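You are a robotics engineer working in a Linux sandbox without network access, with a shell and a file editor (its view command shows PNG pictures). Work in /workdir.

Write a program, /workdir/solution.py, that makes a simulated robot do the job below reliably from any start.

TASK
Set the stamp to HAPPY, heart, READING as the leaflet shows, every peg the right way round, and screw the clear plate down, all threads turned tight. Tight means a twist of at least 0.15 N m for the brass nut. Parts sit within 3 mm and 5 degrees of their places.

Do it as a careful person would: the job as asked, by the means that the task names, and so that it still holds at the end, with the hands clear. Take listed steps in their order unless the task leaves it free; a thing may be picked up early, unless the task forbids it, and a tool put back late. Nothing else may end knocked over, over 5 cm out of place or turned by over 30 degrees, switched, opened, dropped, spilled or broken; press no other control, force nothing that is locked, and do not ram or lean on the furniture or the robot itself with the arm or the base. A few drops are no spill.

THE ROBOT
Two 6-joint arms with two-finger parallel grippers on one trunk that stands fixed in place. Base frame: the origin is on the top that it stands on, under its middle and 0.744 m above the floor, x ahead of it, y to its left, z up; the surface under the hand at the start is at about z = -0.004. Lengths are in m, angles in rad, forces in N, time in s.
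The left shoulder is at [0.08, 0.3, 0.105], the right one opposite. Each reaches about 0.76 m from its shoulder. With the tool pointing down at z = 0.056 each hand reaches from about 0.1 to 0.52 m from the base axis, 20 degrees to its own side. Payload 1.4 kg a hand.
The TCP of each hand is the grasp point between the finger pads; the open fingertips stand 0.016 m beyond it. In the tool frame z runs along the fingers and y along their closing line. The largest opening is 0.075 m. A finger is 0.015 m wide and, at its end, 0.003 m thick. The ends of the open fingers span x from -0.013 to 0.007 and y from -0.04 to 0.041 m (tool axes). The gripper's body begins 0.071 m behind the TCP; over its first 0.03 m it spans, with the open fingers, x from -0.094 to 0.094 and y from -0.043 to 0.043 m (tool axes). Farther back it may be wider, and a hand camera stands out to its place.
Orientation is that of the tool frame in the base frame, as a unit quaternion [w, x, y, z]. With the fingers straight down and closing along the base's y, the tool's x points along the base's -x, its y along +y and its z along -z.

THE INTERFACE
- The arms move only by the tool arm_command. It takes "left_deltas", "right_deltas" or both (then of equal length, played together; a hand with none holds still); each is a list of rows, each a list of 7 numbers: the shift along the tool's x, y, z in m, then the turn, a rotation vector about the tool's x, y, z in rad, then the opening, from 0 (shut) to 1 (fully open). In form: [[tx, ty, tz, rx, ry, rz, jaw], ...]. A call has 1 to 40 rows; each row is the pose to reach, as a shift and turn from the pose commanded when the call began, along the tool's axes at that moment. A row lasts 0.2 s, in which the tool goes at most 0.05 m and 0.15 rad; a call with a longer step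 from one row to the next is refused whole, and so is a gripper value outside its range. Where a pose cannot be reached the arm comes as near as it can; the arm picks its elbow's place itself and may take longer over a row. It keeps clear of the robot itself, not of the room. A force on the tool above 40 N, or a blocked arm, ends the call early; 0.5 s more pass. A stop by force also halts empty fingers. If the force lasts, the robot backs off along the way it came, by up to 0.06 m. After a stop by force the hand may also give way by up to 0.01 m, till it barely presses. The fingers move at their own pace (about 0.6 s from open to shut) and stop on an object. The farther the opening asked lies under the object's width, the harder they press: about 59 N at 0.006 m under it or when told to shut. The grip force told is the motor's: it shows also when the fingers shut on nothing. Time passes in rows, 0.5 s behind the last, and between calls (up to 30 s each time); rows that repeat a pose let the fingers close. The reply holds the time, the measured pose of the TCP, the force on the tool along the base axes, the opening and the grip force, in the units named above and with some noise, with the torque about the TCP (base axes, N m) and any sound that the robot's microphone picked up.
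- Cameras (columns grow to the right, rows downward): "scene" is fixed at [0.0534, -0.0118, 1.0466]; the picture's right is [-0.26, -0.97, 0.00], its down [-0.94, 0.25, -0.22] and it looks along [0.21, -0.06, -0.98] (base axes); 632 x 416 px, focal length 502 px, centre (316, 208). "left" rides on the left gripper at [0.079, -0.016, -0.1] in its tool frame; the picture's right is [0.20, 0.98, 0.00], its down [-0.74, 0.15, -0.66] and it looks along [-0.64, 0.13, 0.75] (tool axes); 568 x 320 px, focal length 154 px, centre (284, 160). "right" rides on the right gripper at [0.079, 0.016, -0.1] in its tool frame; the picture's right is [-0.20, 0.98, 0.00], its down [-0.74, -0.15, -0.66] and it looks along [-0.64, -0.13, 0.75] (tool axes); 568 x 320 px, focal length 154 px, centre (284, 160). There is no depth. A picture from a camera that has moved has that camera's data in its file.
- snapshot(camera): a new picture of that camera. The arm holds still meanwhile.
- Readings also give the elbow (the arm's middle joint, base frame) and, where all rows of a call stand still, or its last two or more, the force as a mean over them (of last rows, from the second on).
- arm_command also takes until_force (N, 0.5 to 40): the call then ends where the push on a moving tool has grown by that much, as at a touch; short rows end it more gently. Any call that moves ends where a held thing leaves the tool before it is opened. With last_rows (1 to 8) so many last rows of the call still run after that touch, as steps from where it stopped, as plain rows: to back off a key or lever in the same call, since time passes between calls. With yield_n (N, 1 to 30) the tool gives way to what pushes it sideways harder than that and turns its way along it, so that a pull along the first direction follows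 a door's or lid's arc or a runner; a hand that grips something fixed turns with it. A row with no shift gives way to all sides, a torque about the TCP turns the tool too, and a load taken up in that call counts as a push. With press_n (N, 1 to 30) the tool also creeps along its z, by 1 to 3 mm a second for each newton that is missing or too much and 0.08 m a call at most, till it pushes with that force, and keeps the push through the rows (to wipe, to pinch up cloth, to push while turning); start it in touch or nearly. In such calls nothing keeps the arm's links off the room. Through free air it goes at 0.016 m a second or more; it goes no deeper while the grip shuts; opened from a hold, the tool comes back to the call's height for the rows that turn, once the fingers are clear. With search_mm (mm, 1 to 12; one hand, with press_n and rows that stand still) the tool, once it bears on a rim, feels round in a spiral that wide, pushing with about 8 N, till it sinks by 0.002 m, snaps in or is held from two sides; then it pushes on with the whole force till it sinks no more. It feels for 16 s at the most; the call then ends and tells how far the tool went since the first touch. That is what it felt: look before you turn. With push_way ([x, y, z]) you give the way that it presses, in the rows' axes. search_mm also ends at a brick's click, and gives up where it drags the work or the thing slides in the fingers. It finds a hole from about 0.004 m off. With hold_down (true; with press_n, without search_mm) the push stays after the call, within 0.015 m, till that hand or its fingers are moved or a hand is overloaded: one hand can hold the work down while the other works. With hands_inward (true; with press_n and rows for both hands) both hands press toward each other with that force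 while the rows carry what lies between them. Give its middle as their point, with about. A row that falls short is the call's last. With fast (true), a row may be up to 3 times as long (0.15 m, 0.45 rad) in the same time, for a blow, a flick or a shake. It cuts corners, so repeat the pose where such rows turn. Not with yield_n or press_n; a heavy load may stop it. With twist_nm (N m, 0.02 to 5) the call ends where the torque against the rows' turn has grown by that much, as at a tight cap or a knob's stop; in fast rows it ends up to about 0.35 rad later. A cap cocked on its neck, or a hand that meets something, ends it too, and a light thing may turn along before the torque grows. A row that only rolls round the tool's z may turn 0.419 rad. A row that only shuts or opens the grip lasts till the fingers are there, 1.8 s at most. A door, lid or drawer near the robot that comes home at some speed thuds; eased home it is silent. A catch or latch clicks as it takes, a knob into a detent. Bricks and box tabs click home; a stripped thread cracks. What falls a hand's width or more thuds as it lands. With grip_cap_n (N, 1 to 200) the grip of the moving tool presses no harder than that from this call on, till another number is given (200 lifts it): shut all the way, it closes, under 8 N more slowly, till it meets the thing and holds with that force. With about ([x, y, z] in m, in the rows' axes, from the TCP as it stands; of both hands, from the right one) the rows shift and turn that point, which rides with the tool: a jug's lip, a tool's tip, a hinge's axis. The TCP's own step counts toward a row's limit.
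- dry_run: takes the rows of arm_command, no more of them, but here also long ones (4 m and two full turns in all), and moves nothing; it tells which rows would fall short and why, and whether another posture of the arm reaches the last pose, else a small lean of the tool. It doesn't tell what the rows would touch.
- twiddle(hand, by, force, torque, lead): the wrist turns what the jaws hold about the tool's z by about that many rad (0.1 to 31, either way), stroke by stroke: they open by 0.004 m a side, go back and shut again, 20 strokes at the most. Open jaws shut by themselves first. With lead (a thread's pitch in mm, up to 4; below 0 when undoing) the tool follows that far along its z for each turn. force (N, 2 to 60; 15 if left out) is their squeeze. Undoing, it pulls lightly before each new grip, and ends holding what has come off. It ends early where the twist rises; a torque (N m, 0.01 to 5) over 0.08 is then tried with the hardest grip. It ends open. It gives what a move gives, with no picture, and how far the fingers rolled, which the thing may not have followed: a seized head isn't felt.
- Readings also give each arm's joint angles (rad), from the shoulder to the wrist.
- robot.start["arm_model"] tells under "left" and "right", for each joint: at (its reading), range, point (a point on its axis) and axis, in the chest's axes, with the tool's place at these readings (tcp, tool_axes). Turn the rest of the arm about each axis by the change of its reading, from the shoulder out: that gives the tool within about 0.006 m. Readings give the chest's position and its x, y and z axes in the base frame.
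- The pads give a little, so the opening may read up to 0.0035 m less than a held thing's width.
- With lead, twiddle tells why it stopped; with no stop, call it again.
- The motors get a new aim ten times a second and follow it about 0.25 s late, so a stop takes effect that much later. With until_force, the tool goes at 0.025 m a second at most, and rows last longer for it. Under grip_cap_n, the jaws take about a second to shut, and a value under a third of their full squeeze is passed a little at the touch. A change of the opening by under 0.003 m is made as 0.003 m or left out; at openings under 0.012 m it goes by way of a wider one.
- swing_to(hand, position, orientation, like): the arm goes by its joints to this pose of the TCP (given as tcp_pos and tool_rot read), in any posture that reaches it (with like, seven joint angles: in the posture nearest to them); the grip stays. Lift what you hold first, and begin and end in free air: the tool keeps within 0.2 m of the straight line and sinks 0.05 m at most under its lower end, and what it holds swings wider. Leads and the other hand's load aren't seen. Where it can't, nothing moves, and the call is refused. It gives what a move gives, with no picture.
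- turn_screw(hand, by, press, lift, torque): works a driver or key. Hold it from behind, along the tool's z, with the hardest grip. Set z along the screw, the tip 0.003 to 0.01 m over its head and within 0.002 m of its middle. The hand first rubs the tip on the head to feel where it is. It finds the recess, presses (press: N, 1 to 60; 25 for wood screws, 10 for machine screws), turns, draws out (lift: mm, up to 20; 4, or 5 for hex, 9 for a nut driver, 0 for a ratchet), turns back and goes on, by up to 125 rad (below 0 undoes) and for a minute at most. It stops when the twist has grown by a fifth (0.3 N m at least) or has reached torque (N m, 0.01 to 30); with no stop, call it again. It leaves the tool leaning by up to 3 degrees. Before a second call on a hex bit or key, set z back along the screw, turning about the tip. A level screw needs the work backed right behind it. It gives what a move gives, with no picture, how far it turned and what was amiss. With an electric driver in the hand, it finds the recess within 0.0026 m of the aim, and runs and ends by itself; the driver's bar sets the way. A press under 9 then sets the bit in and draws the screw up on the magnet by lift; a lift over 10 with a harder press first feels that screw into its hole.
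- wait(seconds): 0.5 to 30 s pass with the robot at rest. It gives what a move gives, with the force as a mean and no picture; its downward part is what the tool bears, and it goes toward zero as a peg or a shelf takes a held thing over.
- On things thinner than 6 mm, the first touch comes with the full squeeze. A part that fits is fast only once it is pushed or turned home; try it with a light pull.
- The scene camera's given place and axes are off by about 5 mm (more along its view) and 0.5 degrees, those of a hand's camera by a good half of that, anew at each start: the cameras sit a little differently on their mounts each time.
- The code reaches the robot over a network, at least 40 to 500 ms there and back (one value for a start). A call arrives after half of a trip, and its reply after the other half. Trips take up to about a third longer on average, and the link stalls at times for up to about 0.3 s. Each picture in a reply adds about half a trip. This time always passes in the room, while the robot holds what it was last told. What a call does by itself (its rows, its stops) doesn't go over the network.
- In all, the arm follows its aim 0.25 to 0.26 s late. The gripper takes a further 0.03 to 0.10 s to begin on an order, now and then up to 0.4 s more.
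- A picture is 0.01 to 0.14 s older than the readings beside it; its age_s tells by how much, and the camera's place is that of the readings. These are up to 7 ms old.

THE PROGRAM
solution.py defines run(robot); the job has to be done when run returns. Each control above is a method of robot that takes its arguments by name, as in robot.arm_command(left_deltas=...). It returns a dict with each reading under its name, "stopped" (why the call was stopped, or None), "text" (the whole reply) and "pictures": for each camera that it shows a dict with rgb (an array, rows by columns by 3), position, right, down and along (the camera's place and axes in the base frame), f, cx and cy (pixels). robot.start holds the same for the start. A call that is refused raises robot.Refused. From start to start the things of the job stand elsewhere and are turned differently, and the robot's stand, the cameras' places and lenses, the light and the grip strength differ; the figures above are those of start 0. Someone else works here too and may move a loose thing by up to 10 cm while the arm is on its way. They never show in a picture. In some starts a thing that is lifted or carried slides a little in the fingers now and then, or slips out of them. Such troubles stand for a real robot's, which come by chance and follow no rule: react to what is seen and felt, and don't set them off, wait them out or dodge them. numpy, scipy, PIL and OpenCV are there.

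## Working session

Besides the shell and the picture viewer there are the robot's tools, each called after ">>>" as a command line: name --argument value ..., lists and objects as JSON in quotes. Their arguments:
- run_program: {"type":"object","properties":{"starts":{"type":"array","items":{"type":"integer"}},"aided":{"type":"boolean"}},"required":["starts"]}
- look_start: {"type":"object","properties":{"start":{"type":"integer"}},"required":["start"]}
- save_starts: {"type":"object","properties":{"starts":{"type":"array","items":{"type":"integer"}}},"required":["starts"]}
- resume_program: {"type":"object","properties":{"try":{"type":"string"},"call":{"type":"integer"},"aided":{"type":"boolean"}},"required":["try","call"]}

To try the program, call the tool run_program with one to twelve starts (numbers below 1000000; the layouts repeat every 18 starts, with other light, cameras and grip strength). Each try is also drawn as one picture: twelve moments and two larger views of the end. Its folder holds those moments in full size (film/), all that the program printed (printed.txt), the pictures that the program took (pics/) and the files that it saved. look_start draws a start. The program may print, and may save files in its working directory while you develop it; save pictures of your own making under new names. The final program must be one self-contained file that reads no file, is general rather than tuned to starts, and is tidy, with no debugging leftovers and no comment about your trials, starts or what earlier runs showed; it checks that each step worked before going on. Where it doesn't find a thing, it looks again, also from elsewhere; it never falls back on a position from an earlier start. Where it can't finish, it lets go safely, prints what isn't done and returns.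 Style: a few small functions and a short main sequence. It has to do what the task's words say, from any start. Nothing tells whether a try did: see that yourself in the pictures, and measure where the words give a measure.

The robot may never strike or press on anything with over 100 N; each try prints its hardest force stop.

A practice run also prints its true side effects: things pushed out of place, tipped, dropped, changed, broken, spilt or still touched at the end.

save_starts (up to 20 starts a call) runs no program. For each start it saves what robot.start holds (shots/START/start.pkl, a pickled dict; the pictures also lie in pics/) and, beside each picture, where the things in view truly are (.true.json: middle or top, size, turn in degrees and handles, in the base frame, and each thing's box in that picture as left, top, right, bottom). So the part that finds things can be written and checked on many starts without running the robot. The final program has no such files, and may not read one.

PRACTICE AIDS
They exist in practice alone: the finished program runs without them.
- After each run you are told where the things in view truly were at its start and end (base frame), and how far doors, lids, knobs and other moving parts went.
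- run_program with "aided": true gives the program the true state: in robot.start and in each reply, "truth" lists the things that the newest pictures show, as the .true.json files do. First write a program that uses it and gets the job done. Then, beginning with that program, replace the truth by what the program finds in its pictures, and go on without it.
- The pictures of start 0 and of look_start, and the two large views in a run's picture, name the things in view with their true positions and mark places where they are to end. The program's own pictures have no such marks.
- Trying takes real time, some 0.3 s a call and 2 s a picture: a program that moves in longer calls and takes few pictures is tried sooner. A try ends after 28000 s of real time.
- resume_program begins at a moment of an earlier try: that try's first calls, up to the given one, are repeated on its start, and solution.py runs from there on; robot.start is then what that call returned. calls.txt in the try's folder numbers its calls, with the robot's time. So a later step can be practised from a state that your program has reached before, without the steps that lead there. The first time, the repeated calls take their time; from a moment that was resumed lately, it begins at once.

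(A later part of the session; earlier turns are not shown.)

>>> run_program --starts '[90,92,94,97,99,101,102,105,106,107]'

```text
start 90: the program ran to its end; ended at 3708 s after 1431 calls; force stops 0; side effects: none; picture: runs/035_start90/film.png
truly, at the start (base frame, m): stamp holder middle [0.287, -0.06, 0.029], turned 13.0 degrees; letter a peg middle [0.314, 0.251, 0.024], turned -86.0 degrees; letter a peg middle [0.295, 0.087, 0.005], turned -176.0 degrees; letter d peg middle [0.269, 0.248, 0.024], turned -86.0 degrees; letter e peg middle [0.257, 0.045, 0.005], turned -117.0 degrees; letter g peg middle [0.274, 0.165, 0.024], turned -86.0 degrees; letter h peg middle [0.156, 0.23, 0.024], turned -80.0 degrees; letter n peg middle [0.388, -0.192, 0.024], turned -81.0 degrees; letter p peg middle [0.456, -0.317, 0.024], turned -155.0 degrees; letter p peg middle [0.34, -0.166, 0.024], turned -76.0 degrees; letter r peg middle [0.35, -0.24, 0.024], turned -81.0 degrees; letter y peg middle [0.26, -0.265, 0.024], turned 176.0 degrees; heart peg middle [0.312, -0.288, 0.024], turned -81.0 degrees; press plate middle [0.268, 0.332, 0.03], turned 4.0 degrees; brass nut middle [0.469, -0.199, 0.009], turned 0.0 degrees; brass nut middle [0.296, -0.429, 0.006], turned -127.0 degrees
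truly, at the end (base frame, m): stamp holder middle [0.287, -0.061, 0.029], turned 11.0 degrees; letter a peg middle [0.253, -0.048, 0.02], turned 11.0 degrees; letter a peg middle [0.27, -0.083, 0.019], turned 11.0 degrees; letter d peg middle [0.29, -0.079, 0.019], turned 11.0 degrees; letter e peg middle [0.25, -0.087, 0.019], turned 10.0 degrees; letter g peg middle [0.351, -0.068, 0.019], turned 11.0 degrees; letter h peg middle [0.232, -0.052, 0.02], turned -170.0 degrees; letter i peg middle [0.31, -0.075, 0.019], turned 11.0 degrees; letter n peg middle [0.331, -0.071, 0.019], turned 11.0 degrees; letter p peg middle [0.273, -0.044, 0.02], turned 11.0 degrees; letter p peg middle [0.293, -0.041, 0.02], turned 11.0 degrees; letter r peg middle [0.229, -0.09, 0.02], turned 11.0 degrees; letter y peg middle [0.314, -0.037, 0.02], turned 11.0 degrees; heart peg middle [0.334, -0.033, 0.02], turned 11.0 degrees; press plate middle [0.287, -0.061, 0.057], turned -170.0 degrees; brass nut middle [0.199, -0.077, 0.055], turned -124.0 degrees
Setback: the G did not go in.
The stamp is set and screwed down.

start 92: the program ran to its end; ended at 3026 s after 1251 calls; force stops 0; side effects: none; picture: runs/035_start92/film.png
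truly, at the start (base frame, m): stamp holder middle [0.368, -0.048, 0.022], turned -174.0 degrees; letter a peg middle [0.321, 0.24, 0.017], turned -77.0 degrees; letter a peg middle [0.329, 0.203, 0.017], turned -77.0 degrees; letter d peg middle [0.28, 0.231, 0.017], turned -77.0 degrees; letter e peg middle [0.289, 0.194, 0.017], turned -77.0 degrees; letter g peg middle [0.306, 0.089, 0.012], turned 167.0 degrees; letter h peg middle [0.181, 0.215, 0.017], turned 49.0 degrees; letter i peg middle [0.161, 0.135, 0.012], turned 170.0 degrees; letter n peg middle [0.4, -0.186, 0.012], turned -173.0 degrees; letter p peg middle [0.503, -0.336, 0.017], turned -44.0 degrees; letter p peg middle [0.356, -0.194, 0.012], turned -16.0 degrees; letter r peg middle [0.385, -0.283, 0.017], turned -79.0 degrees; letter y peg middle [0.306, -0.335, 0.017], turned 63.0 degrees; heart peg middle [0.351, -0.328, 0.017], turned -79.0 degrees; press plate middle [0.234, 0.31, 0.023], turned -172.0 degrees; brass nut middle [0.45, -0.191, 0.001], turned -65.0 degrees
truly, at the end (base frame, m): stamp holder middle [0.364, -0.054, 0.022], turned -173.0 degrees; letter a peg middle [0.395, -0.068, 0.013], turned -173.0 degrees; letter a peg middle [0.381, -0.035, 0.013], turned -173.0 degrees; letter d peg middle [0.362, -0.037, 0.013], turned -172.0 degrees; letter e peg middle [0.4, -0.033, 0.013], turned -174.0 degrees; letter g peg middle [0.306, -0.044, 0.013], turned -173.0 degrees; letter h peg middle [0.414, -0.066, 0.013], turned 7.0 degrees; letter i peg middle [0.343, -0.039, 0.013], turned -173.0 degrees; letter n peg middle [0.325, -0.042, 0.013], turned -173.0 degrees; letter p peg middle [0.357, -0.072, 0.013], turned -173.0 degrees; letter p peg middle [0.376, -0.07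, 0.013], turned -173.0 degrees; letter r peg middle [0.419, -0.031, 0.013], turned -173.0 degrees; letter y peg middle [0.338, -0.075, 0.013], turned -173.0 degrees; heart peg middle [0.319, -0.077, 0.013], turned -173.0 degrees; press plate middle [0.365, -0.054, 0.048], turned -173.0 degrees; brass nut middle [0.446, -0.045, 0.046], turned 52.0 degrees
The stamp is set and screwed down.

start 94: the program ran to its end; ended at 3128 s after 1218 calls; force stops 0; side effects: none; picture: runs/035_start94/film.png
truly, at the start (base frame, m): stamp holder middle [0.348, -0.043, 0.024], turned -160.0 degrees; letter a peg middle [0.379, 0.178, 0.019], turned -97.0 degrees; letter a peg middle [0.374, 0.141, 0.019], turned -97.0 degrees; letter d peg middle [0.338, 0.183, 0.019], turned -97.0 degrees; letter e peg middle [0.333, 0.146, 0.019], turned -97.0 degrees; letter g peg middle [0.311, 0.068, 0.013], turned 65.0 degrees; letter h peg middle [0.302, 0.223, 0.019], turned -137.0 degrees; letter i peg middle [0.264, 0.206, 0.019], turned 138.0 degrees; letter n peg middle [0.35, -0.229, 0.013], turned -148.0 degrees; letter p peg middle [0.327, -0.356, 0.019], turned -93.0 degrees; letter p peg middle [0.29, -0.28, 0.019], turned -93.0 degrees; letter r peg middle [0.288, -0.317, 0.019], turned -93.0 degrees; heart peg middle [0.146, -0.309, 0.013], turned -142.0 degrees; press plate middle [0.389, 0.313, 0.012], turned -14.0 degrees; brass nut middle [0.178, -0.387, 0.006], turned -97.0 degrees; brass nut middle [0.375, -0.392, 0.006], turned -98.0 degrees
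truly, at the end (base frame, m): stamp holder middle [0.341, -0.045, 0.024], turned -160.0 degrees; letter a peg middle [0.373, -0.051, 0.015], turned -160.0 degrees; letter a peg middle [0.353, -0.023, 0.015], turned -160.0 degrees; letter d peg middle [0.335, -0.029, 0.015], turned -160.0 degrees; letter e peg middle [0.37, -0.017, 0.015], turned -160.0 degrees; letter g peg middle [0.283, -0.048, 0.015], turned -160.0 degrees; letter h peg middle [0.39, -0.045, 0.015], turned 20.0 degrees; letter i peg middle [0.318, -0.036, 0.015], turned 20.0 degrees; letter n peg middle [0.3, -0.042, 0.015], turned -160.0 degrees; letter p peg middle [0.338, -0.064, 0.015], turned -160.0 degrees; letter p peg middle [0.355, -0.057, 0.015], turned -160.0 degrees; letter r peg middle [0.388, -0.011, 0.015], turned -160.0 degrees; letter y peg middle [0.32, -0.07, 0.015], turned -160.0 degrees; heart peg middle [0.303, -0.077, 0.015], turned -160.0 degrees; press plate middle [0.341, -0.045, 0.049], turned -160.0 degrees; brass nut middle [0.265, -0.072, 0.047], turned -174.0 degrees
Setback: the P did not go in.
The stamp is set and screwed down.

start 97: the program ran to its end; ended at 4334 s after 1768 calls; force stops 0; side effects: none; picture: runs/035_start97/film.png
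truly, at the start (base frame, m): stamp holder middle [0.341, -0.043, 0.024], turned 12.0 degrees; letter a peg middle [0.321, 0.231, 0.019], turned -84.0 degrees; letter a peg middle [0.325, 0.193, 0.019], turned -84.0 degrees; letter d peg middle [0.279, 0.226, 0.019], turned -84.0 degrees; letter e peg middle [0.332, 0.075, 0.001], turned -81.0 degrees; letter g peg middle [0.287, 0.149, 0.019], turned -84.0 degrees; letter h peg middle [0.127, 0.186, 0.001], turned 177.0 degrees; letter i peg middle [0.267, 0.102, 0.013], turned -65.0 degrees; letter n peg middle [0.417, -0.152, 0.001], turned -108.0 degrees; letter p peg middle [0.449, -0.278, 0.019], turned 63.0 degrees; letter p peg middle [0.341, -0.236, 0.019], turned -80.0 degrees; letter r peg middle [0.321, -0.176, 0.013], turned -125.0 degrees; letter y peg middle [0.252, -0.165, 0.013], turned 110.0 degrees; heart peg middle [0.27, -0.316, 0.019], turned -26.0 degrees; press plate middle [0.275, 0.305, 0.024], turned 6.0 degrees; brass nut middle [0.25, -0.415, 0.002], turned -164.0 degrees
truly, at the end (base frame, m): stamp holder middle [0.329, -0.049, 0.024], turned 15.0 degrees; letter a peg middle [0.296, -0.04, 0.015], turned 15.0 degrees; letter a peg middle [0.314, -0.071, 0.015], turned 15.0 degrees; letter d peg middle [0.333, -0.066, 0.015], turned 15.0 degrees; letter e peg middle [0.295, -0.076, 0.015], turned 15.0 degrees; letter g peg middle [0.389, -0.051, 0.014], turned 15.0 degrees; letter h peg middle [0.277, -0.045, 0.015], turned -165.0 degrees; letter i peg middle [0.351, -0.061, 0.015], turned -165.0 degrees; letter n peg middle [0.37, -0.056, 0.015], turned -165.0 degrees; letter p peg middle [0.315, -0.035, 0.015], turned 15.0 degrees; letter p peg middle [0.333, -0.03, 0.015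], turned 15.0 degrees; letter r peg middle [0.277, -0.08, 0.015], turned 15.0 degrees; letter y peg middle [0.352, -0.025, 0.015], turned 15.0 degrees; heart peg middle [0.371, -0.02, 0.015], turned 15.0 degrees; press plate middle [0.329, -0.049, 0.049], turned -165.0 degrees; brass nut middle [0.409, -0.028, 0.047], turned 77.0 degrees
Setback: the G did not go in.
Setback: the G did not go in.
The stamp is set and screwed down.

start 99: the program ran to its end; ended at 4711 s after 2126 calls; force stops 0; side effects: none; picture: runs/035_start99/film.png
truly, at the start (base frame, m): stamp holder middle [0.332, 0.012, 0.025], turned 15.0 degrees; letter a peg middle [0.411, 0.238, 0.02], turned -97.0 degrees; letter a peg middle [0.407, 0.201, 0.02], turned -97.0 degrees; letter d peg middle [0.37, 0.243, 0.02], turned -97.0 degrees; letter e peg middle [0.366, 0.206, 0.02], turned -97.0 degrees; letter g peg middle [0.351, 0.093, 0.003], turned -170.0 degrees; letter h peg middle [0.285, 0.243, 0.02], turned -2.0 degrees; letter i peg middle [0.232, 0.246, 0.014], turned -3.0 degrees; letter n peg middle [0.347, -0.218, 0.02], turned -97.0 degrees; letter p peg middle [0.338, -0.291, 0.02], turned -97.0 degrees; letter p peg middle [0.307, -0.213, 0.02], turned -97.0 degrees; letter r peg middle [0.302, -0.25, 0.02], turned -97.0 degrees; letter y peg middle [0.226, -0.152, 0.014], turned 12.0 degrees; heart peg middle [0.125, -0.231, 0.014], turned 43.0 degrees; press plate middle [0.453, 0.36, 0.019], turned -165.0 degrees; brass nut middle [0.296, -0.323, 0.007], turned -82.0 degrees
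truly, at the end (base frame, m): stamp holder middle [0.338, 0.014, 0.025], turned 14.0 degrees; letter a peg middle [0.324, -0.007, 0.016], turned 14.0 degrees; letter a peg middle [0.307, 0.023, 0.016], turned 14.0 degrees; letter d peg middle [0.342, -0.003, 0.016], turned 14.0 degrees; letter e peg middle [0.306, -0.012, 0.016], turned 14.0 degrees; letter g peg middle [0.397, 0.011, 0.016], turned 14.0 degrees; letter h peg middle [0.289, 0.018, 0.016], turned -166.0 degrees; letter i peg middle [0.36, 0.002, 0.016], turned -166.0 degrees; letter n peg middle [0.378, 0.006, 0.016], turned -166.0 degrees; letter p peg middle [0.343, 0.032, 0.016], turned 14.0 degrees; letter p peg middle [0.325, 0.027, 0.016], turned 14.0 degrees; letter r peg middle [0.288, -0.016, 0.016], turned 14.0 degrees; letter y peg middle [0.361, 0.036, 0.016], turned 14.0 degrees; heart peg middle [0.379, 0.041, 0.016], turned 14.0 degrees; press plate middle [0.338, 0.014, 0.049], turned -166.0 degrees; brass nut middle [0.416, 0.033, 0.047], turned -167.0 degrees
Setback: the G did not go in.
Setback: the G did not go in.
Setback: the G did not go in.
Setback: the G did not go in.
Setback: the G did not go in.
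The stamp is set and screwed down.

start 101: the program ran to its end; ended at 3223 s after 1452 calls; force stops 0; side effects: none; picture: runs/035_start101/film.png
truly, at the start (base frame, m): stamp holder middle [0.371, 0.048, 0.025], turned -1.0 degrees; letter a peg middle [0.434, 0.303, 0.02], turned -97.0 degrees; letter a peg middle [0.43, 0.265, 0.02], turned -97.0 degrees; letter d peg middle [0.392, 0.309, 0.02], turned -97.0 degrees; letter e peg middle [0.387, 0.27, 0.02], turned -97.0 degrees; letter g peg middle [0.486, 0.283, 0.02], turned 119.0 degrees; letter h peg middle [0.296, 0.301, 0.02], turned -82.0 degrees; letter i peg middle [0.312, 0.346, 0.02], turned -171.0 degrees; letter n peg middle [0.323, -0.064, 0.002], turned -105.0 degrees; letter p peg middle [0.318, -0.271, 0.02], turned 78.0 degrees; letter p peg middle [0.322, -0.154, 0.02], turned -103.0 degrees; letter r peg middle [0.313, -0.192, 0.02], turned -103.0 degrees; letter y peg middle [0.231, -0.137, 0.02], turned -168.0 degrees; heart peg middle [0.234, -0.176, 0.02], turned -149.0 degrees; press plate middle [0.482, 0.435, 0.016], turned -11.0 degrees; brass nut middle [0.199, -0.234, 0.006], turned -22.0 degrees
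truly, at the end (base frame, m): stamp holder middle [0.378, 0.049, 0.025], turned 3.0 degrees; letter a peg middle [0.348, 0.065, 0.016], turned 2.0 degrees; letter a peg middle [0.359, 0.03, 0.016], turned 2.0 degrees; letter d peg middle [0.379, 0.031, 0.016], turned 2.0 degrees; letter e peg middle [0.339, 0.029, 0.016], turned 2.0 degrees; letter g peg middle [0.437, 0.033, 0.016], turned 2.0 degrees; letter h peg middle [0.328, 0.064, 0.016], turned 2.0 degrees; letter i peg middle [0.398, 0.032, 0.016], turned -177.0 degrees; letter n peg middle [0.418, 0.033, 0.016], turned -178.0 degrees; letter r peg middle [0.32, 0.028, 0.016], turned 3.0 degrees; press plate middle [0.378, 0.048, 0.051], turned 2.0 degrees; brass nut middle [0.294, 0.045, 0.049], turned -159.0 degrees; brass nut middle [0.462, 0.052, 0.049], turned 70.0 degrees; tea towel middle [0.291, -0.557, 0.01], its own corners [[0.171, -0.587, -0.006], [0.264, -0.548, -0.006], [0.363, -0.626, -0.006], [0.275, -0.452, -0.006]], 24% lying open; yellow t-shirt middle [0.359, 0.646, 0.025], its own corners (two of the hem, then the upper outer ends) [[0.357, 0.566, -0.005], [0.355, 0.639, -0.005], [0.462, 0.685, -0.006], [0.278, 0.598, -0.006]], the middle of its top edge [0.39, 0.727, -0.002], 20% lying open; letter board middle [0.397, 0.313, 0.002], turned -97.0 degrees
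Setback: the N is no longer where it was.
The stamp is set and screwed down.

start 102: the program ran to its end; ended at 3141 s after 1390 calls; force stops 0; side effects: none; picture: runs/035_start102/film.png
truly, at the start (base frame, m): stamp holder middle [0.292, 0.098, 0.026], turned -6.0 degrees; letter a peg middle [0.46, 0.318, 0.021], turned -110.0 degrees; letter a peg middle [0.448, 0.283, 0.021], turned -110.0 degrees; letter d peg middle [0.422, 0.332, 0.021], turned -110.0 degrees; letter e peg middle [0.409, 0.297, 0.021], turned -110.0 degrees; letter g peg middle [0.396, 0.262, 0.021], turned -110.0 degrees; letter h peg middle [0.325, 0.367, 0.021], turned 2.0 degrees; letter i peg middle [0.313, 0.29, 0.021], turned -130.0 degrees; letter n peg middle [0.396, -0.104, 0.021], turned -161.0 degrees; letter p peg middle [0.315, -0.23, 0.021], turned -116.0 degrees; letter p peg middle [0.297, -0.112, 0.021], turned -101.0 degrees; letter r peg middle [0.29, -0.149, 0.021], turned -101.0 degrees; letter y peg middle [0.25, -0.141, 0.021], turned -101.0 degrees; heart peg middle [0.182, -0.141, 0.021], turned -151.0 degrees; press plate middle [0.464, 0.46, 0.013], turned 161.0 degrees; brass nut middle [0.331, -0.338, 0.002], turned 4.0 degrees
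truly, at the end (base frame, m): stamp holder middle [0.299, 0.087, 0.026], turned -4.0 degrees; letter a peg middle [0.272, 0.105, 0.017], turned -4.0 degrees; letter a peg middle [0.279, 0.071, 0.017], turned -4.0 degrees; letter d peg middle [0.297, 0.07, 0.017], turned -3.0 degrees; letter e peg middle [0.26, 0.072, 0.017], turned -4.0 degrees; letter g peg middle [0.353, 0.066, 0.017], turned -4.0 degrees; letter h peg middle [0.253, 0.106, 0.017], turned -4.0 degrees; letter i peg middle [0.316, 0.068, 0.017], turned 176.0 degrees; letter n peg middle [0.335, 0.067, 0.017], turned 176.0 degrees; letter r peg middle [0.241, 0.073, 0.017], turned -4.0 degrees; heart peg middle [0.346, 0.1, 0.017], turned -4.0 degrees; press plate middle [0.298, 0.087, 0.051], turned 176.0 degrees; brass nut middle [0.379, 0.081, 0.048], turned -114.0 degrees; brass nut middle [0.218, 0.092, 0.049], turned -125.0 degrees; tea towel middle [0.199, -0.518, 0.013], its own corners [[0.076, -0.532, -0.003], [0.173, -0.505, -0.003], [0.261, -0.596, -0.003], [0.197, -0.411, -0.004]], 24% lying open; letter k peg middle [0.357, 0.276, 0.021], turned -110.0 degrees
Setback: the heart did not go in.
Setback: the nut did not go in.
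The stamp is set and screwed down.

start 105: the program ran to its end; ended at 2190 s after 900 calls; force stops 0; side effects: none; picture: runs/035_start105/film.png
truly, at the start (base frame, m): stamp holder middle [0.306, 0.052, 0.027], turned 126.0 degrees; letter a peg middle [0.418, 0.314, 0.022], turned -101.0 degrees; letter a peg middle [0.41, 0.274, 0.022], turned -101.0 degrees; letter d peg middle [0.374, 0.323, 0.022], turned -101.0 degrees; letter e peg middle [0.366, 0.283, 0.022], turned -101.0 degrees; letter g peg middle [0.358, 0.243, 0.022], turned -101.0 degrees; letter h peg middle [0.269, 0.304, 0.022], turned 118.0 degrees; letter i peg middle [0.319, 0.218, 0.022], turned 99.0 degrees; letter n peg middle [0.373, -0.121, 0.022], turned 77.0 degrees; letter p peg middle [0.349, -0.251, 0.022], turned -164.0 degrees; letter p peg middle [0.319, -0.087, 0.022], turned 92.0 degrees; letter r peg middle [0.278, -0.156, 0.022], turned -101.0 degrees; letter y peg middle [0.179, -0.171, 0.022], turned 91.0 degrees; heart peg middle [0.226, -0.187, 0.022], turned -101.0 degrees; press plate middle [0.415, 0.425, 0.028], turned 12.0 degrees; brass nut middle [0.329, -0.336, 0.008], turned 145.0 degrees
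truly, at the end (base frame, m): stamp holder middle [0.299, 0.054, 0.027], turned 126.0 degrees; letter a peg middle [0.302, 0.019, 0.018], turned 126.0 degrees; letter g peg middle [0.278, 0.115, 0.018], turned 126.0 degrees; letter h peg middle [0.314, 0.002, 0.018], turned 126.0 degrees; letter p peg middle [0.29, 0.036, 0.018], turned 126.0 degrees; letter p peg middle [0.278, 0.052, 0.018], turned 126.0 degrees; letter r peg middle [0.349, 0.015, 0.018], turned 126.0 degrees; letter y peg middle [0.266, 0.068, 0.018], turned 126.0 degrees; heart peg middle [0.254, 0.085, 0.018], turned 126.0 degrees; press plate middle [0.299, 0.054, 0.055], turned -54.0 degrees; brass nut middle [0.35, -0.017, 0.053], turned 33.0 degrees; brass nut middle [0.248, 0.126, 0.052], turned -2.0 degrees; tea towel middle [0.204, -0.528, 0.012], its own corners [[0.081, -0.546, -0.005], [0.177, -0.516, -0.005], [0.268, -0.605, -0.005], [0.198, -0.422, -0.005]], 24% lying open; yellow t-shirt middle [0.397, 0.661, 0.026], its own corners (two of the hem, then the upper outer ends) [[0.386, 0.582, -0.004], [0.392, 0.654, -0.004], [0.503, 0.689, -0.005], [0.311, 0.622, -0.005]], the middle of its top edge [0.436, 0.738, -0.001], 20% lying open; letter board middle [0.38, 0.327, 0.004], turned -101.0 degrees; letter k peg middle [0.313, 0.252, 0.022], turned -101.0 degrees
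The stamp is set and screwed down.

start 106: the program ran to its end; ended at 2118 s after 884 calls; force stops 0; side effects: none; picture: runs/035_start106/film.png
truly, at the start (base frame, m): stamp holder middle [0.349, 0.054, 0.03], turned 135.0 degrees; letter a peg middle [0.418, 0.282, 0.025], turned -100.0 degrees; letter a peg middle [0.412, 0.245, 0.025], turned -100.0 degrees; letter d peg middle [0.377, 0.289, 0.025], turned -100.0 degrees; letter e peg middle [0.371, 0.252, 0.025], turned -100.0 degrees; letter g peg middle [0.345, 0.171, 0.019], turned 175.0 degrees; letter h peg middle [0.292, 0.315, 0.025], turned -45.0 degrees; letter i peg middle [0.33, 0.259, 0.025], turned -100.0 degrees; letter n peg middle [0.347, -0.105, 0.008], turned -31.0 degrees; letter p peg middle [0.357, -0.228, 0.025], turned -151.0 degrees; letter p peg middle [0.292, -0.16, 0.025], turned -103.0 degrees; letter y peg middle [0.211, -0.155, 0.025], turned -166.0 degrees; heart peg middle [0.172, -0.196, 0.025], turned -135.0 degrees; press plate middle [0.374, 0.4, 0.028], turned 14.0 degrees; brass nut middle [0.258, -0.323, 0.012], turned 78.0 degrees; brass nut middle [0.15, -0.313, 0.012], turned 51.0 degrees
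truly, at the end (base frame, m): stamp holder middle [0.348, 0.054, 0.03], turned 134.0 degrees; letter a peg middle [0.356, 0.022, 0.021], turned 134.0 degrees; letter a peg middle [0.374, 0.052, 0.021], turned 134.0 degrees; letter d peg middle [0.361, 0.066, 0.021], turned 134.0 degrees; letter e peg middle [0.387, 0.039, 0.021], turned 134.0 degrees; letter g peg middle [0.321, 0.106, 0.021], turned 133.0 degrees; letter h peg middle [0.369, 0.009, 0.021], turned -46.0 degrees; letter i peg middle [0.348, 0.079, 0.021], turned 134.0 degrees; letter n peg middle [0.335, 0.093, 0.021], turned -46.0 degrees; letter p peg middle [0.343, 0.036, 0.021], turned 135.0 degrees; letter p peg middle [0.33, 0.049, 0.021], turned 134.0 degrees; letter r peg middle [0.4, 0.026, 0.021], turned 134.0 degrees; letter y peg middle [0.317, 0.063, 0.021], turned 136.0 degrees; heart peg middle [0.304, 0.076, 0.021], turned 134.0 degrees; press plate middle [0.349, 0.054, 0.055], turned -46.0 degrees; brass nut middle [0.405, -0.004, 0.059], turned 11.0 degrees
Setback: the D did not go in.
Setback: the I slid too far in the fingers.
Setback: the right arm refused a move: it found no way there; nothing moved.
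Setback: the right arm refused a move: it found no way there; nothing moved.
Setback: the right arm refused a move: it found no way there; nothing moved.
Setback: the right arm refused a move: it found no way there; nothing moved.
Setback: the right arm refused a move: it found no way there; nothing moved.
Setback: the right arm refused a move: it found no way there; nothing moved.
Setback: the right arm refused a move: it found no way there; nothing moved.
Setback: the right arm refused a move: it found no way there; nothing moved.
Setback: the right arm refused a move: it found no way there; nothing moved.
Not done: screwing the nuts down.

start 107: the program ran to its end; ended at 3627 s after 1635 calls; force stops 0; side effects: none; picture: runs/035_start107/film.png
truly, at the start (base frame, m): stamp holder middle [0.361, 0.027, 0.027], turned -101.0 degrees; letter a peg middle [0.339, 0.32, 0.022], turned -93.0 degrees; letter a peg middle [0.337, 0.283, 0.022], turned -93.0 degrees; letter d peg middle [0.298, 0.322, 0.022], turned -93.0 degrees; letter e peg middle [0.296, 0.285, 0.022], turned -93.0 degrees; letter g peg middle [0.294, 0.247, 0.022], turned -93.0 degrees; letter h peg middle [0.201, 0.33, 0.022], turned 122.0 degrees; letter i peg middle [0.219, 0.285, 0.022], turned 79.0 degrees; letter n peg middle [0.453, -0.093, 0.022], turned 22.0 degrees; letter p peg middle [0.419, -0.258, 0.022], turned -4.0 degrees; letter p peg middle [0.377, -0.132, 0.022], turned -83.0 degrees; letter r peg middle [0.382, -0.169, 0.022], turned -83.0 degrees; letter y peg middle [0.279, -0.14, 0.022], turned -88.0 degrees; heart peg middle [0.25, -0.222, 0.017], turned 42.0 degrees; press plate middle [0.334, 0.435, 0.025], turned 31.0 degrees;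 brass nut middle [0.511, -0.169, 0.006], turned -158.0 degrees
truly, at the end (base frame, m): stamp holder middle [0.357, 0.024, 0.027], turned -102.0 degrees; letter a peg middle [0.345, 0.046, 0.018], turned -102.0 degrees; letter d peg middle [0.341, 0.027, 0.018], turned -102.0 degrees; letter e peg middle [0.349, 0.064, 0.018], turned -103.0 degrees; letter g peg middle [0.328, -0.028, 0.018], turned -103.0 degrees; letter h peg middle [0.384, 0.066, 0.018], turned 78.0 degrees; letter i peg middle [0.337, 0.009, 0.018], turned -102.0 degrees; letter n peg middle [0.333, -0.009, 0.018], turned 78.0 degrees; letter r peg middle [0.352, 0.082, 0.018], turned -102.0 degrees; press plate middle [0.358, 0.024, 0.052], turned -102.0 degrees; brass nut middle [0.34, -0.055, 0.05], turned 164.0 degrees; brass nut middle [0.374, 0.103, 0.05], turned 56.0 degrees; yellow t-shirt middle [0.165, 0.636, 0.029], its own corners (two of the hem, then the upper outer ends) [[0.185, 0.559, -0.002], [0.163, 0.628, -0.002], [0.252, 0.703, -0.002], [0.101, 0.567, -0.002]], the middle of its top edge [0.171, 0.722, 0.002], 20% lying open; letter board middle [0.303, 0.327, 0.005], turned -93.0 degrees; tea towel middle [0.444, -0.536, 0.014], its own corners [[0.338, -0.6, -0.002], [0.415, -0.535, -0.002], [0.533, -0.582, -0.002], [0.398, -0.44, -0.002]], 24% lying open; letter k peg middle [0.253, 0.249, 0.022], turned -93.0 degrees
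Setback: the nut is no longer where it was.
Setback: the nut is no longer where it was.
Setback: the holder is no longer where it was.
The stamp is set and screwed down.
```

```bash
cd /workdir && ls && wc -l src/*.py && cat src/10_arm.py
```

```text
__pycache__
cache
dev
mont.py
pics
runs
shots
solution.py
src
start0
up.py
v
   82 src/00_head.py
  170 src/05_shapes.py
  228 src/10_arm.py
   88 src/20_view.py
  173 src/25_labels.py
  106 src/30_fit.py
  144 src/35_search.py
  217 src/40_table.py
  148 src/45_plan.py
  248 src/50_hand.py
  169 src/60_job.py
 1773 total
# ---------------------------------------------------------------- the arms

JOINT_AXES = np.eye(3)[[2, 1, 1, 1, 0, 2]]
FULL_OPENING = 0.075
STIFFNESS = np.repeat([80, 10], 3)
TREMOR = np.array([5.5, 15, -11.5, 10, 9, 7]) * 1e-3
# Rows: the base's pose, joint zeros, sag under weight, backlash, the camera's mount.
USUAL_ERRORS = np.array([[0, 0, 0.004, 0, -0.01, 0], [0] * 6, [0, -0.02, 0.02, -0.12, -0.13, 0],
                         [-0.0026, -0.0009, -0.0003, -0.0014, -0.0014, -0.0007], [0] * 6])
ERROR_SPREAD = np.array([[0.01, 0.005, 0.01, 0.005, 0.01, 1e-5], [0.015] * 3 + [0.06] * 3, [0.05] * 6,
                         [0.001] * 6, [0.004] * 3 + [0.005] * 3])


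class Arm:
    """One arm with its hand: kinematics, calibration and moves in the table's frame."""

    def __init__(self, robot, side):
        self.robot, self.side, self.outward = robot, side, 1 if side == "left" else -1
        model, chest = robot.start["arm_model"][side], np.array(robot.start["chest position"])
        point, axis, at, span = (np.delete(model[key], 2, 0) for key in ("point", "axis", "at", "range"))
        base = np.r_[point[0, :2], point[1, 2]]
        wrist = point[4] + axis[4] * (axis[4] @ (point[5] - point[4]))
        self.links = norm(np.diff([base, *point[1:4], wrist], axis=0), axis=1)
        self.tip = np.dot(model["tool_axes"], model["tcp"] - wrist)
        self.base = pose(base + chest)
        tool = frame(model["tool_axes"], model["tcp"] + chest)
        self.mount = inv(tool) @ camera_pose(robot.start["pictures"][side])
        self.motors = self.order = self.ik(inv(self.base) @ tool)
        sense = np.sign([a @ F[:3, :3] @ b for a, F, b in zip(axis, self.frames(self.motors), JOINT_AXES)])
        self.low, self.high = np.sort(sense * (span.T - at), 0) + self.motors
        self.errors = USUAL_ERRORS.copy()
        self.way, self.opening = np.zeros(6), FULL_OPENING
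        self.reply, self.in_step = robot.start, False

    def frames(self, q):
        """The frames of the six joints and of the tool, from the arm's base."""
        steps = np.zeros((6, 3))
        steps[[1, 2, 3, 4], [0, 2, 2, 2]] = self.links
        joints = pose(steps, np.asarray(q)[..., None] * JOINT_AXES)
        frames = [joints[..., 0, :, :]]
        for i in range(1, 6):
            frames.append(frames[-1] @ joints[..., i, :, :])
        return frames + [frames[-1] @ pose(self.tip)]

    def ik(self, T):
        offset, upper, fore, drop = self.links
        x, y, z = np.moveaxis(T[..., :3, 3] - T[..., :3, :3] @ self.tip, -1, 0)
        swivel = np.arctan2(y, x)
        R = turned("z", -swivel) @ T
        pitch = np.arctan2(R[..., 0, 2], R[..., 2, 2]) % (2 * np.pi)
        x, z = np.hypot(x, y) - offset - drop * np.sin(pitch), z - drop * np.cos(pitch)
        with np.errstate(invalid="ignore"):
            elbow = np.arccos((x * x + z * z - upper ** 2 - fore ** 2) / (2 * upper * fore))
            swing = np.arcsin(-R[..., 1, 2])
        shoulder = np.arctan2(x, z) - np.arctan2(fore * np.sin(elbow), upper + fore * np.cos(elbow))
        roll = np.arctan2(R[..., 1, 0], R[..., 1, 1])
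        return np.stack([swivel, shoulder, elbow, pitch - shoulder - elbow, swing, roll], -1)

    def levers(self, q, back=0):
        """The torque on each joint from an upward push on the tool, so far behind its grasp point."""
        *joints, tool = self.frames(q)
        point = tool[..., :3, 3] - back * tool[..., :3, 2]
        return np.stack([np.cross(F[..., :3, :3] @ a, point - F[..., :3, 3])[..., 2] for F, a in zip(joints, JOINT_AXES)], -1)

    def bend(self, q, errors):
        """How far the links stand from the angles that the motors tell."""
        return errors[..., 1, :] + errors[..., 2, :] * self.levers(q, 0.1)

    def tool_at(self, q, errors=None):
        errors = self.errors if errors is None else errors
        foot = self.base @ pose(errors[..., 0, :3], errors[..., 0, 3:])
        return foot @ self.frames(q + self.bend(q, errors))[-1]

    def joints_for(self, T):
        q = self.ik(inv(self.base @ pose(self.errors[0, :3], self.errors[0, 3:])) @ T)
        return q - self.bend(q - self.bend(q, self.errors), self.errors)

    def slack(self, q):
        """How far a posture stays from the joints' limits and from a stretched elbow."""
        low = self.low + [0, 0, 0.45, 0, 0, 0]
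        return np.nan_to_num(np.minimum(q - low, self.high - q).min(-1), nan=-1)

    @property
    def q(self):
        return self.motors + self.errors[3] * self.way

    @property
    def tool(self):
        return self.tool_at(self.q)

    @property
    def width(self):
        return self.reply[self.side + "_grip_width"]

    @property
    def twist(self):
        """The torque that resists a clockwise turn about the vertical."""
        return self.reply[self.side + "_ft_torque"][2]

    def note(self, told):
        motors = self.ik(inv(self.base) @ told)
        self.way = np.clip(self.way + (motors - self.motors) / np.maximum(-self.errors[3], 0.002), -1, 1)
        self.motors = motors

    def call(self, control, **arguments):
        try:
            self.reply = getattr(self.robot, control)(**arguments)
        except self.robot.Refused as refusal:
            raise Trouble(f"the {self.side} arm refused a move: {refusal}")
        w, *xyz = self.reply[self.side + "_tool_rot"]
        self.note(pose(self.reply[self.side + "_tcp_pos"], Rotation.from_quat([*xyz, w]).as_rotvec()))
        if "short" in self.reply["text"]: note("SHORT", self.reply["text"][:200], self.reply["text"][-300:]) #DEV
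        if self.reply["stopped"] or "short" in self.reply["text"]:
            self.in_step = False
        return self.reply

    def get_in_step(self):
        """Makes the commanded pose known, since rows count from it."""
        if not self.in_step:
            self.order = np.clip(self.motors, self.low + 0.03, self.high - 0.03)
            T = self.base @ self.frames(self.order)[-1]
            *xyz, w = Rotation.from_matrix(T[:3, :3]).as_quat().tolist()
            reply = self.call("swing_to", hand=self.side, position=T[:3, 3].tolist(), orientation=[w, *xyz])
            self.in_step = not reply["stopped"]

    def rows(self, orders):
        D = inv(self.frames(self.order)[-1]) @ self.frames(np.array(orders[:40]))[-1]
        return np.c_[D[:, :3, 3], turn_of(D), [self.opening / FULL_OPENING] * len(D)]

    def allows(self, path):
        """Whether the arm would keep clear of the robot itself along these postures."""
        orders = np.vstack([np.linspace(a, b, 5)[1:] for a, b in zip([self.order, *path], path)])
        with suppress(self.robot.Refused):
            return "short" not in self.robot.dry_run(**{self.side + "_deltas": self.rows(orders).tolist()})["text"]

    def send(self, orders, **options):
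        """Plays joint orders as rows; tells why the arm stopped early, if it did."""
        while len(orders):
            rows = self.rows(orders)
            rows = rows[np.maximum.accumulate(norm(rows[:, 3:6], axis=1)) < 2.8]
            self.order, orders = orders[len(rows) - 1], orders[len(rows):]
            stopped = self.call("arm_command", **{self.side + "_deltas": rows.tolist()}, **options)["stopped"]
            if stopped:
                return stopped

    def follow(self, path, pace=0.04, exact=False):
        """Moves through joint postures. An exact move trembles a little, which frees the joints of their friction."""
        if (self.slack(np.array(path)) < 0).any():
            raise Trouble(f"a pose is out of the {self.side} arm's reach")
        self.get_in_step()
        orders = [self.order]
        for goal in path:
            way = self.frames(np.linspace(orders[-1], goal, 9))[-1][:, :3, 3]
            rows = max(8 * norm(np.diff(way, axis=0), axis=1).max() / pace, self.sweep(goal - orders[-1]) / (0.06 if exact else 0.14))
            orders += list(np.linspace(orders[-1], goal, int(rows) + 2)[1:])
        strength = np.r_[[1.5] * (len(orders) - 1), np.linspace(1.8, 0.7, 11), 0] if exact else np.zeros(len(orders))
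        tremor = np.outer(strength * (-1) ** np.arange(len(strength)), TREMOR)
        orders = (orders[1:] + orders[-1:] * 12)[:len(tremor)] + tremor
        stopped = self.send(np.clip(orders, self.low + 0.005, self.high - 0.005))
        if stopped:
            raise Trouble(f"the {self.side} arm was stopped: {stopped}")

    def bearing_down(self, path, force):
        """Orders that lead the soft joints along a path, against their friction and with this downward push."""
        return path - force * self.levers(path) / STIFFNESS + abs(TREMOR) * np.tanh(np.gradient(path, axis=0) / 0.001)

    @staticmethod
    def sweep(step):
        """A bound on how far the tool turns in a step of the joints."""
        return abs(step[0]) + np.hypot(step[4], abs(step[1:4].sum()) + abs(step[5]))

    def grip(self, opening, force=200):
        self.get_in_step()
        self.opening = opening
        self.send([self.order] * 2, grip_cap_n=force)

    def look(self):
        picture = self.robot.snapshot(camera=self.side)["pictures"][self.side]
        self.note(camera_pose(picture) @ inv(self.mount))
        return View(self, picture)

    def posture(self, swivel, reach, height, pitch=0, swing=0, roll=0):
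        """Joints for a wrist at this reach and height, swivelled toward the arm's own side."""
        wrist = turned("z", swivel * self.outward) @ shifted("x", reach) @ shifted("z", height)
        return self.ik(wrist @ turned("y", np.pi - pitch) @ turned("x", swing) @ turned("z", roll) @ pose(self.tip))

    def tucked(self, q):
        """A high posture with the swivel and the roll of this one."""
        return self.posture(q[0] * self.outward, 0.3, 0.2, 0.15, 0, q[5])

    @cached_property
    def parked(self):
        return self.posture(0.9, 0.28, 0.2, 0.15)

    @cached_property
    def lookouts(self):
        """Varied postures that keep the hand well above the table and off the camera's pole."""
        spans = [(-1.35, 0.9), (0.18, 0.47), (0.13, 0.2), (-0.15, 0.6), (-0.6, 0.6), (-1.9, 1.9)]
        q = self.posture(*DICE.uniform(*np.transpose(spans), (5000, 6)).T)
        q = q[self.slack(q) > 0.06]
        x, y, z = apply(self.tool_at(q), np.vstack(hand_parts(FULL_OPENING))).T
        return q[((z > 0.1) & (x < 0.42 + 0.4 * z) & (np.hypot(x, y) > 0.08) & (x > 0)).all(0)]

    def views_of(self, targets, count):
        """The lookouts that together see these points best from all sides, in a short order."""
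        cameras = self.tool_at(self.lookouts) @ self.mount
        x, y, z = np.moveaxis(apply(inv(cameras), targets), -1, 0)
        ray = cameras[:, None, :3, 3] - targets
        worth = (abs(x) < 1.6 * z) * (y > -0.9 * z) * (y < -0.3 * z) * ray[..., 2] / norm(ray, axis=-1) ** 4
        side = np.arctan2(ray[..., 1], ray[..., 0]) // (np.pi / 2) % 4
        worth = worth[..., None] * (0.05 + (side[..., None] == np.arange(4)))
        worth *= DICE.uniform(0.7, 1, (len(worth), 1, 1))
        chosen = []
        for _ in range(count):
            gain = np.log(20 + worth[chosen].sum(0) + worth).sum((1, 2))
            gain[chosen] = 0
            chosen.append(gain.argmax())
        tour = [self.q]
        while chosen:
            chosen.sort(key=lambda i: -norm((self.lookouts[i] - tour[-1]) * [2, 1, 1, 1, 1, 1]))
            tour.append(self.lookouts[chosen.pop()])
        return tour[1:]


def camera_pose(picture):
    return frame([picture["right"], picture["down"], picture["along"]], picture["position"])
```

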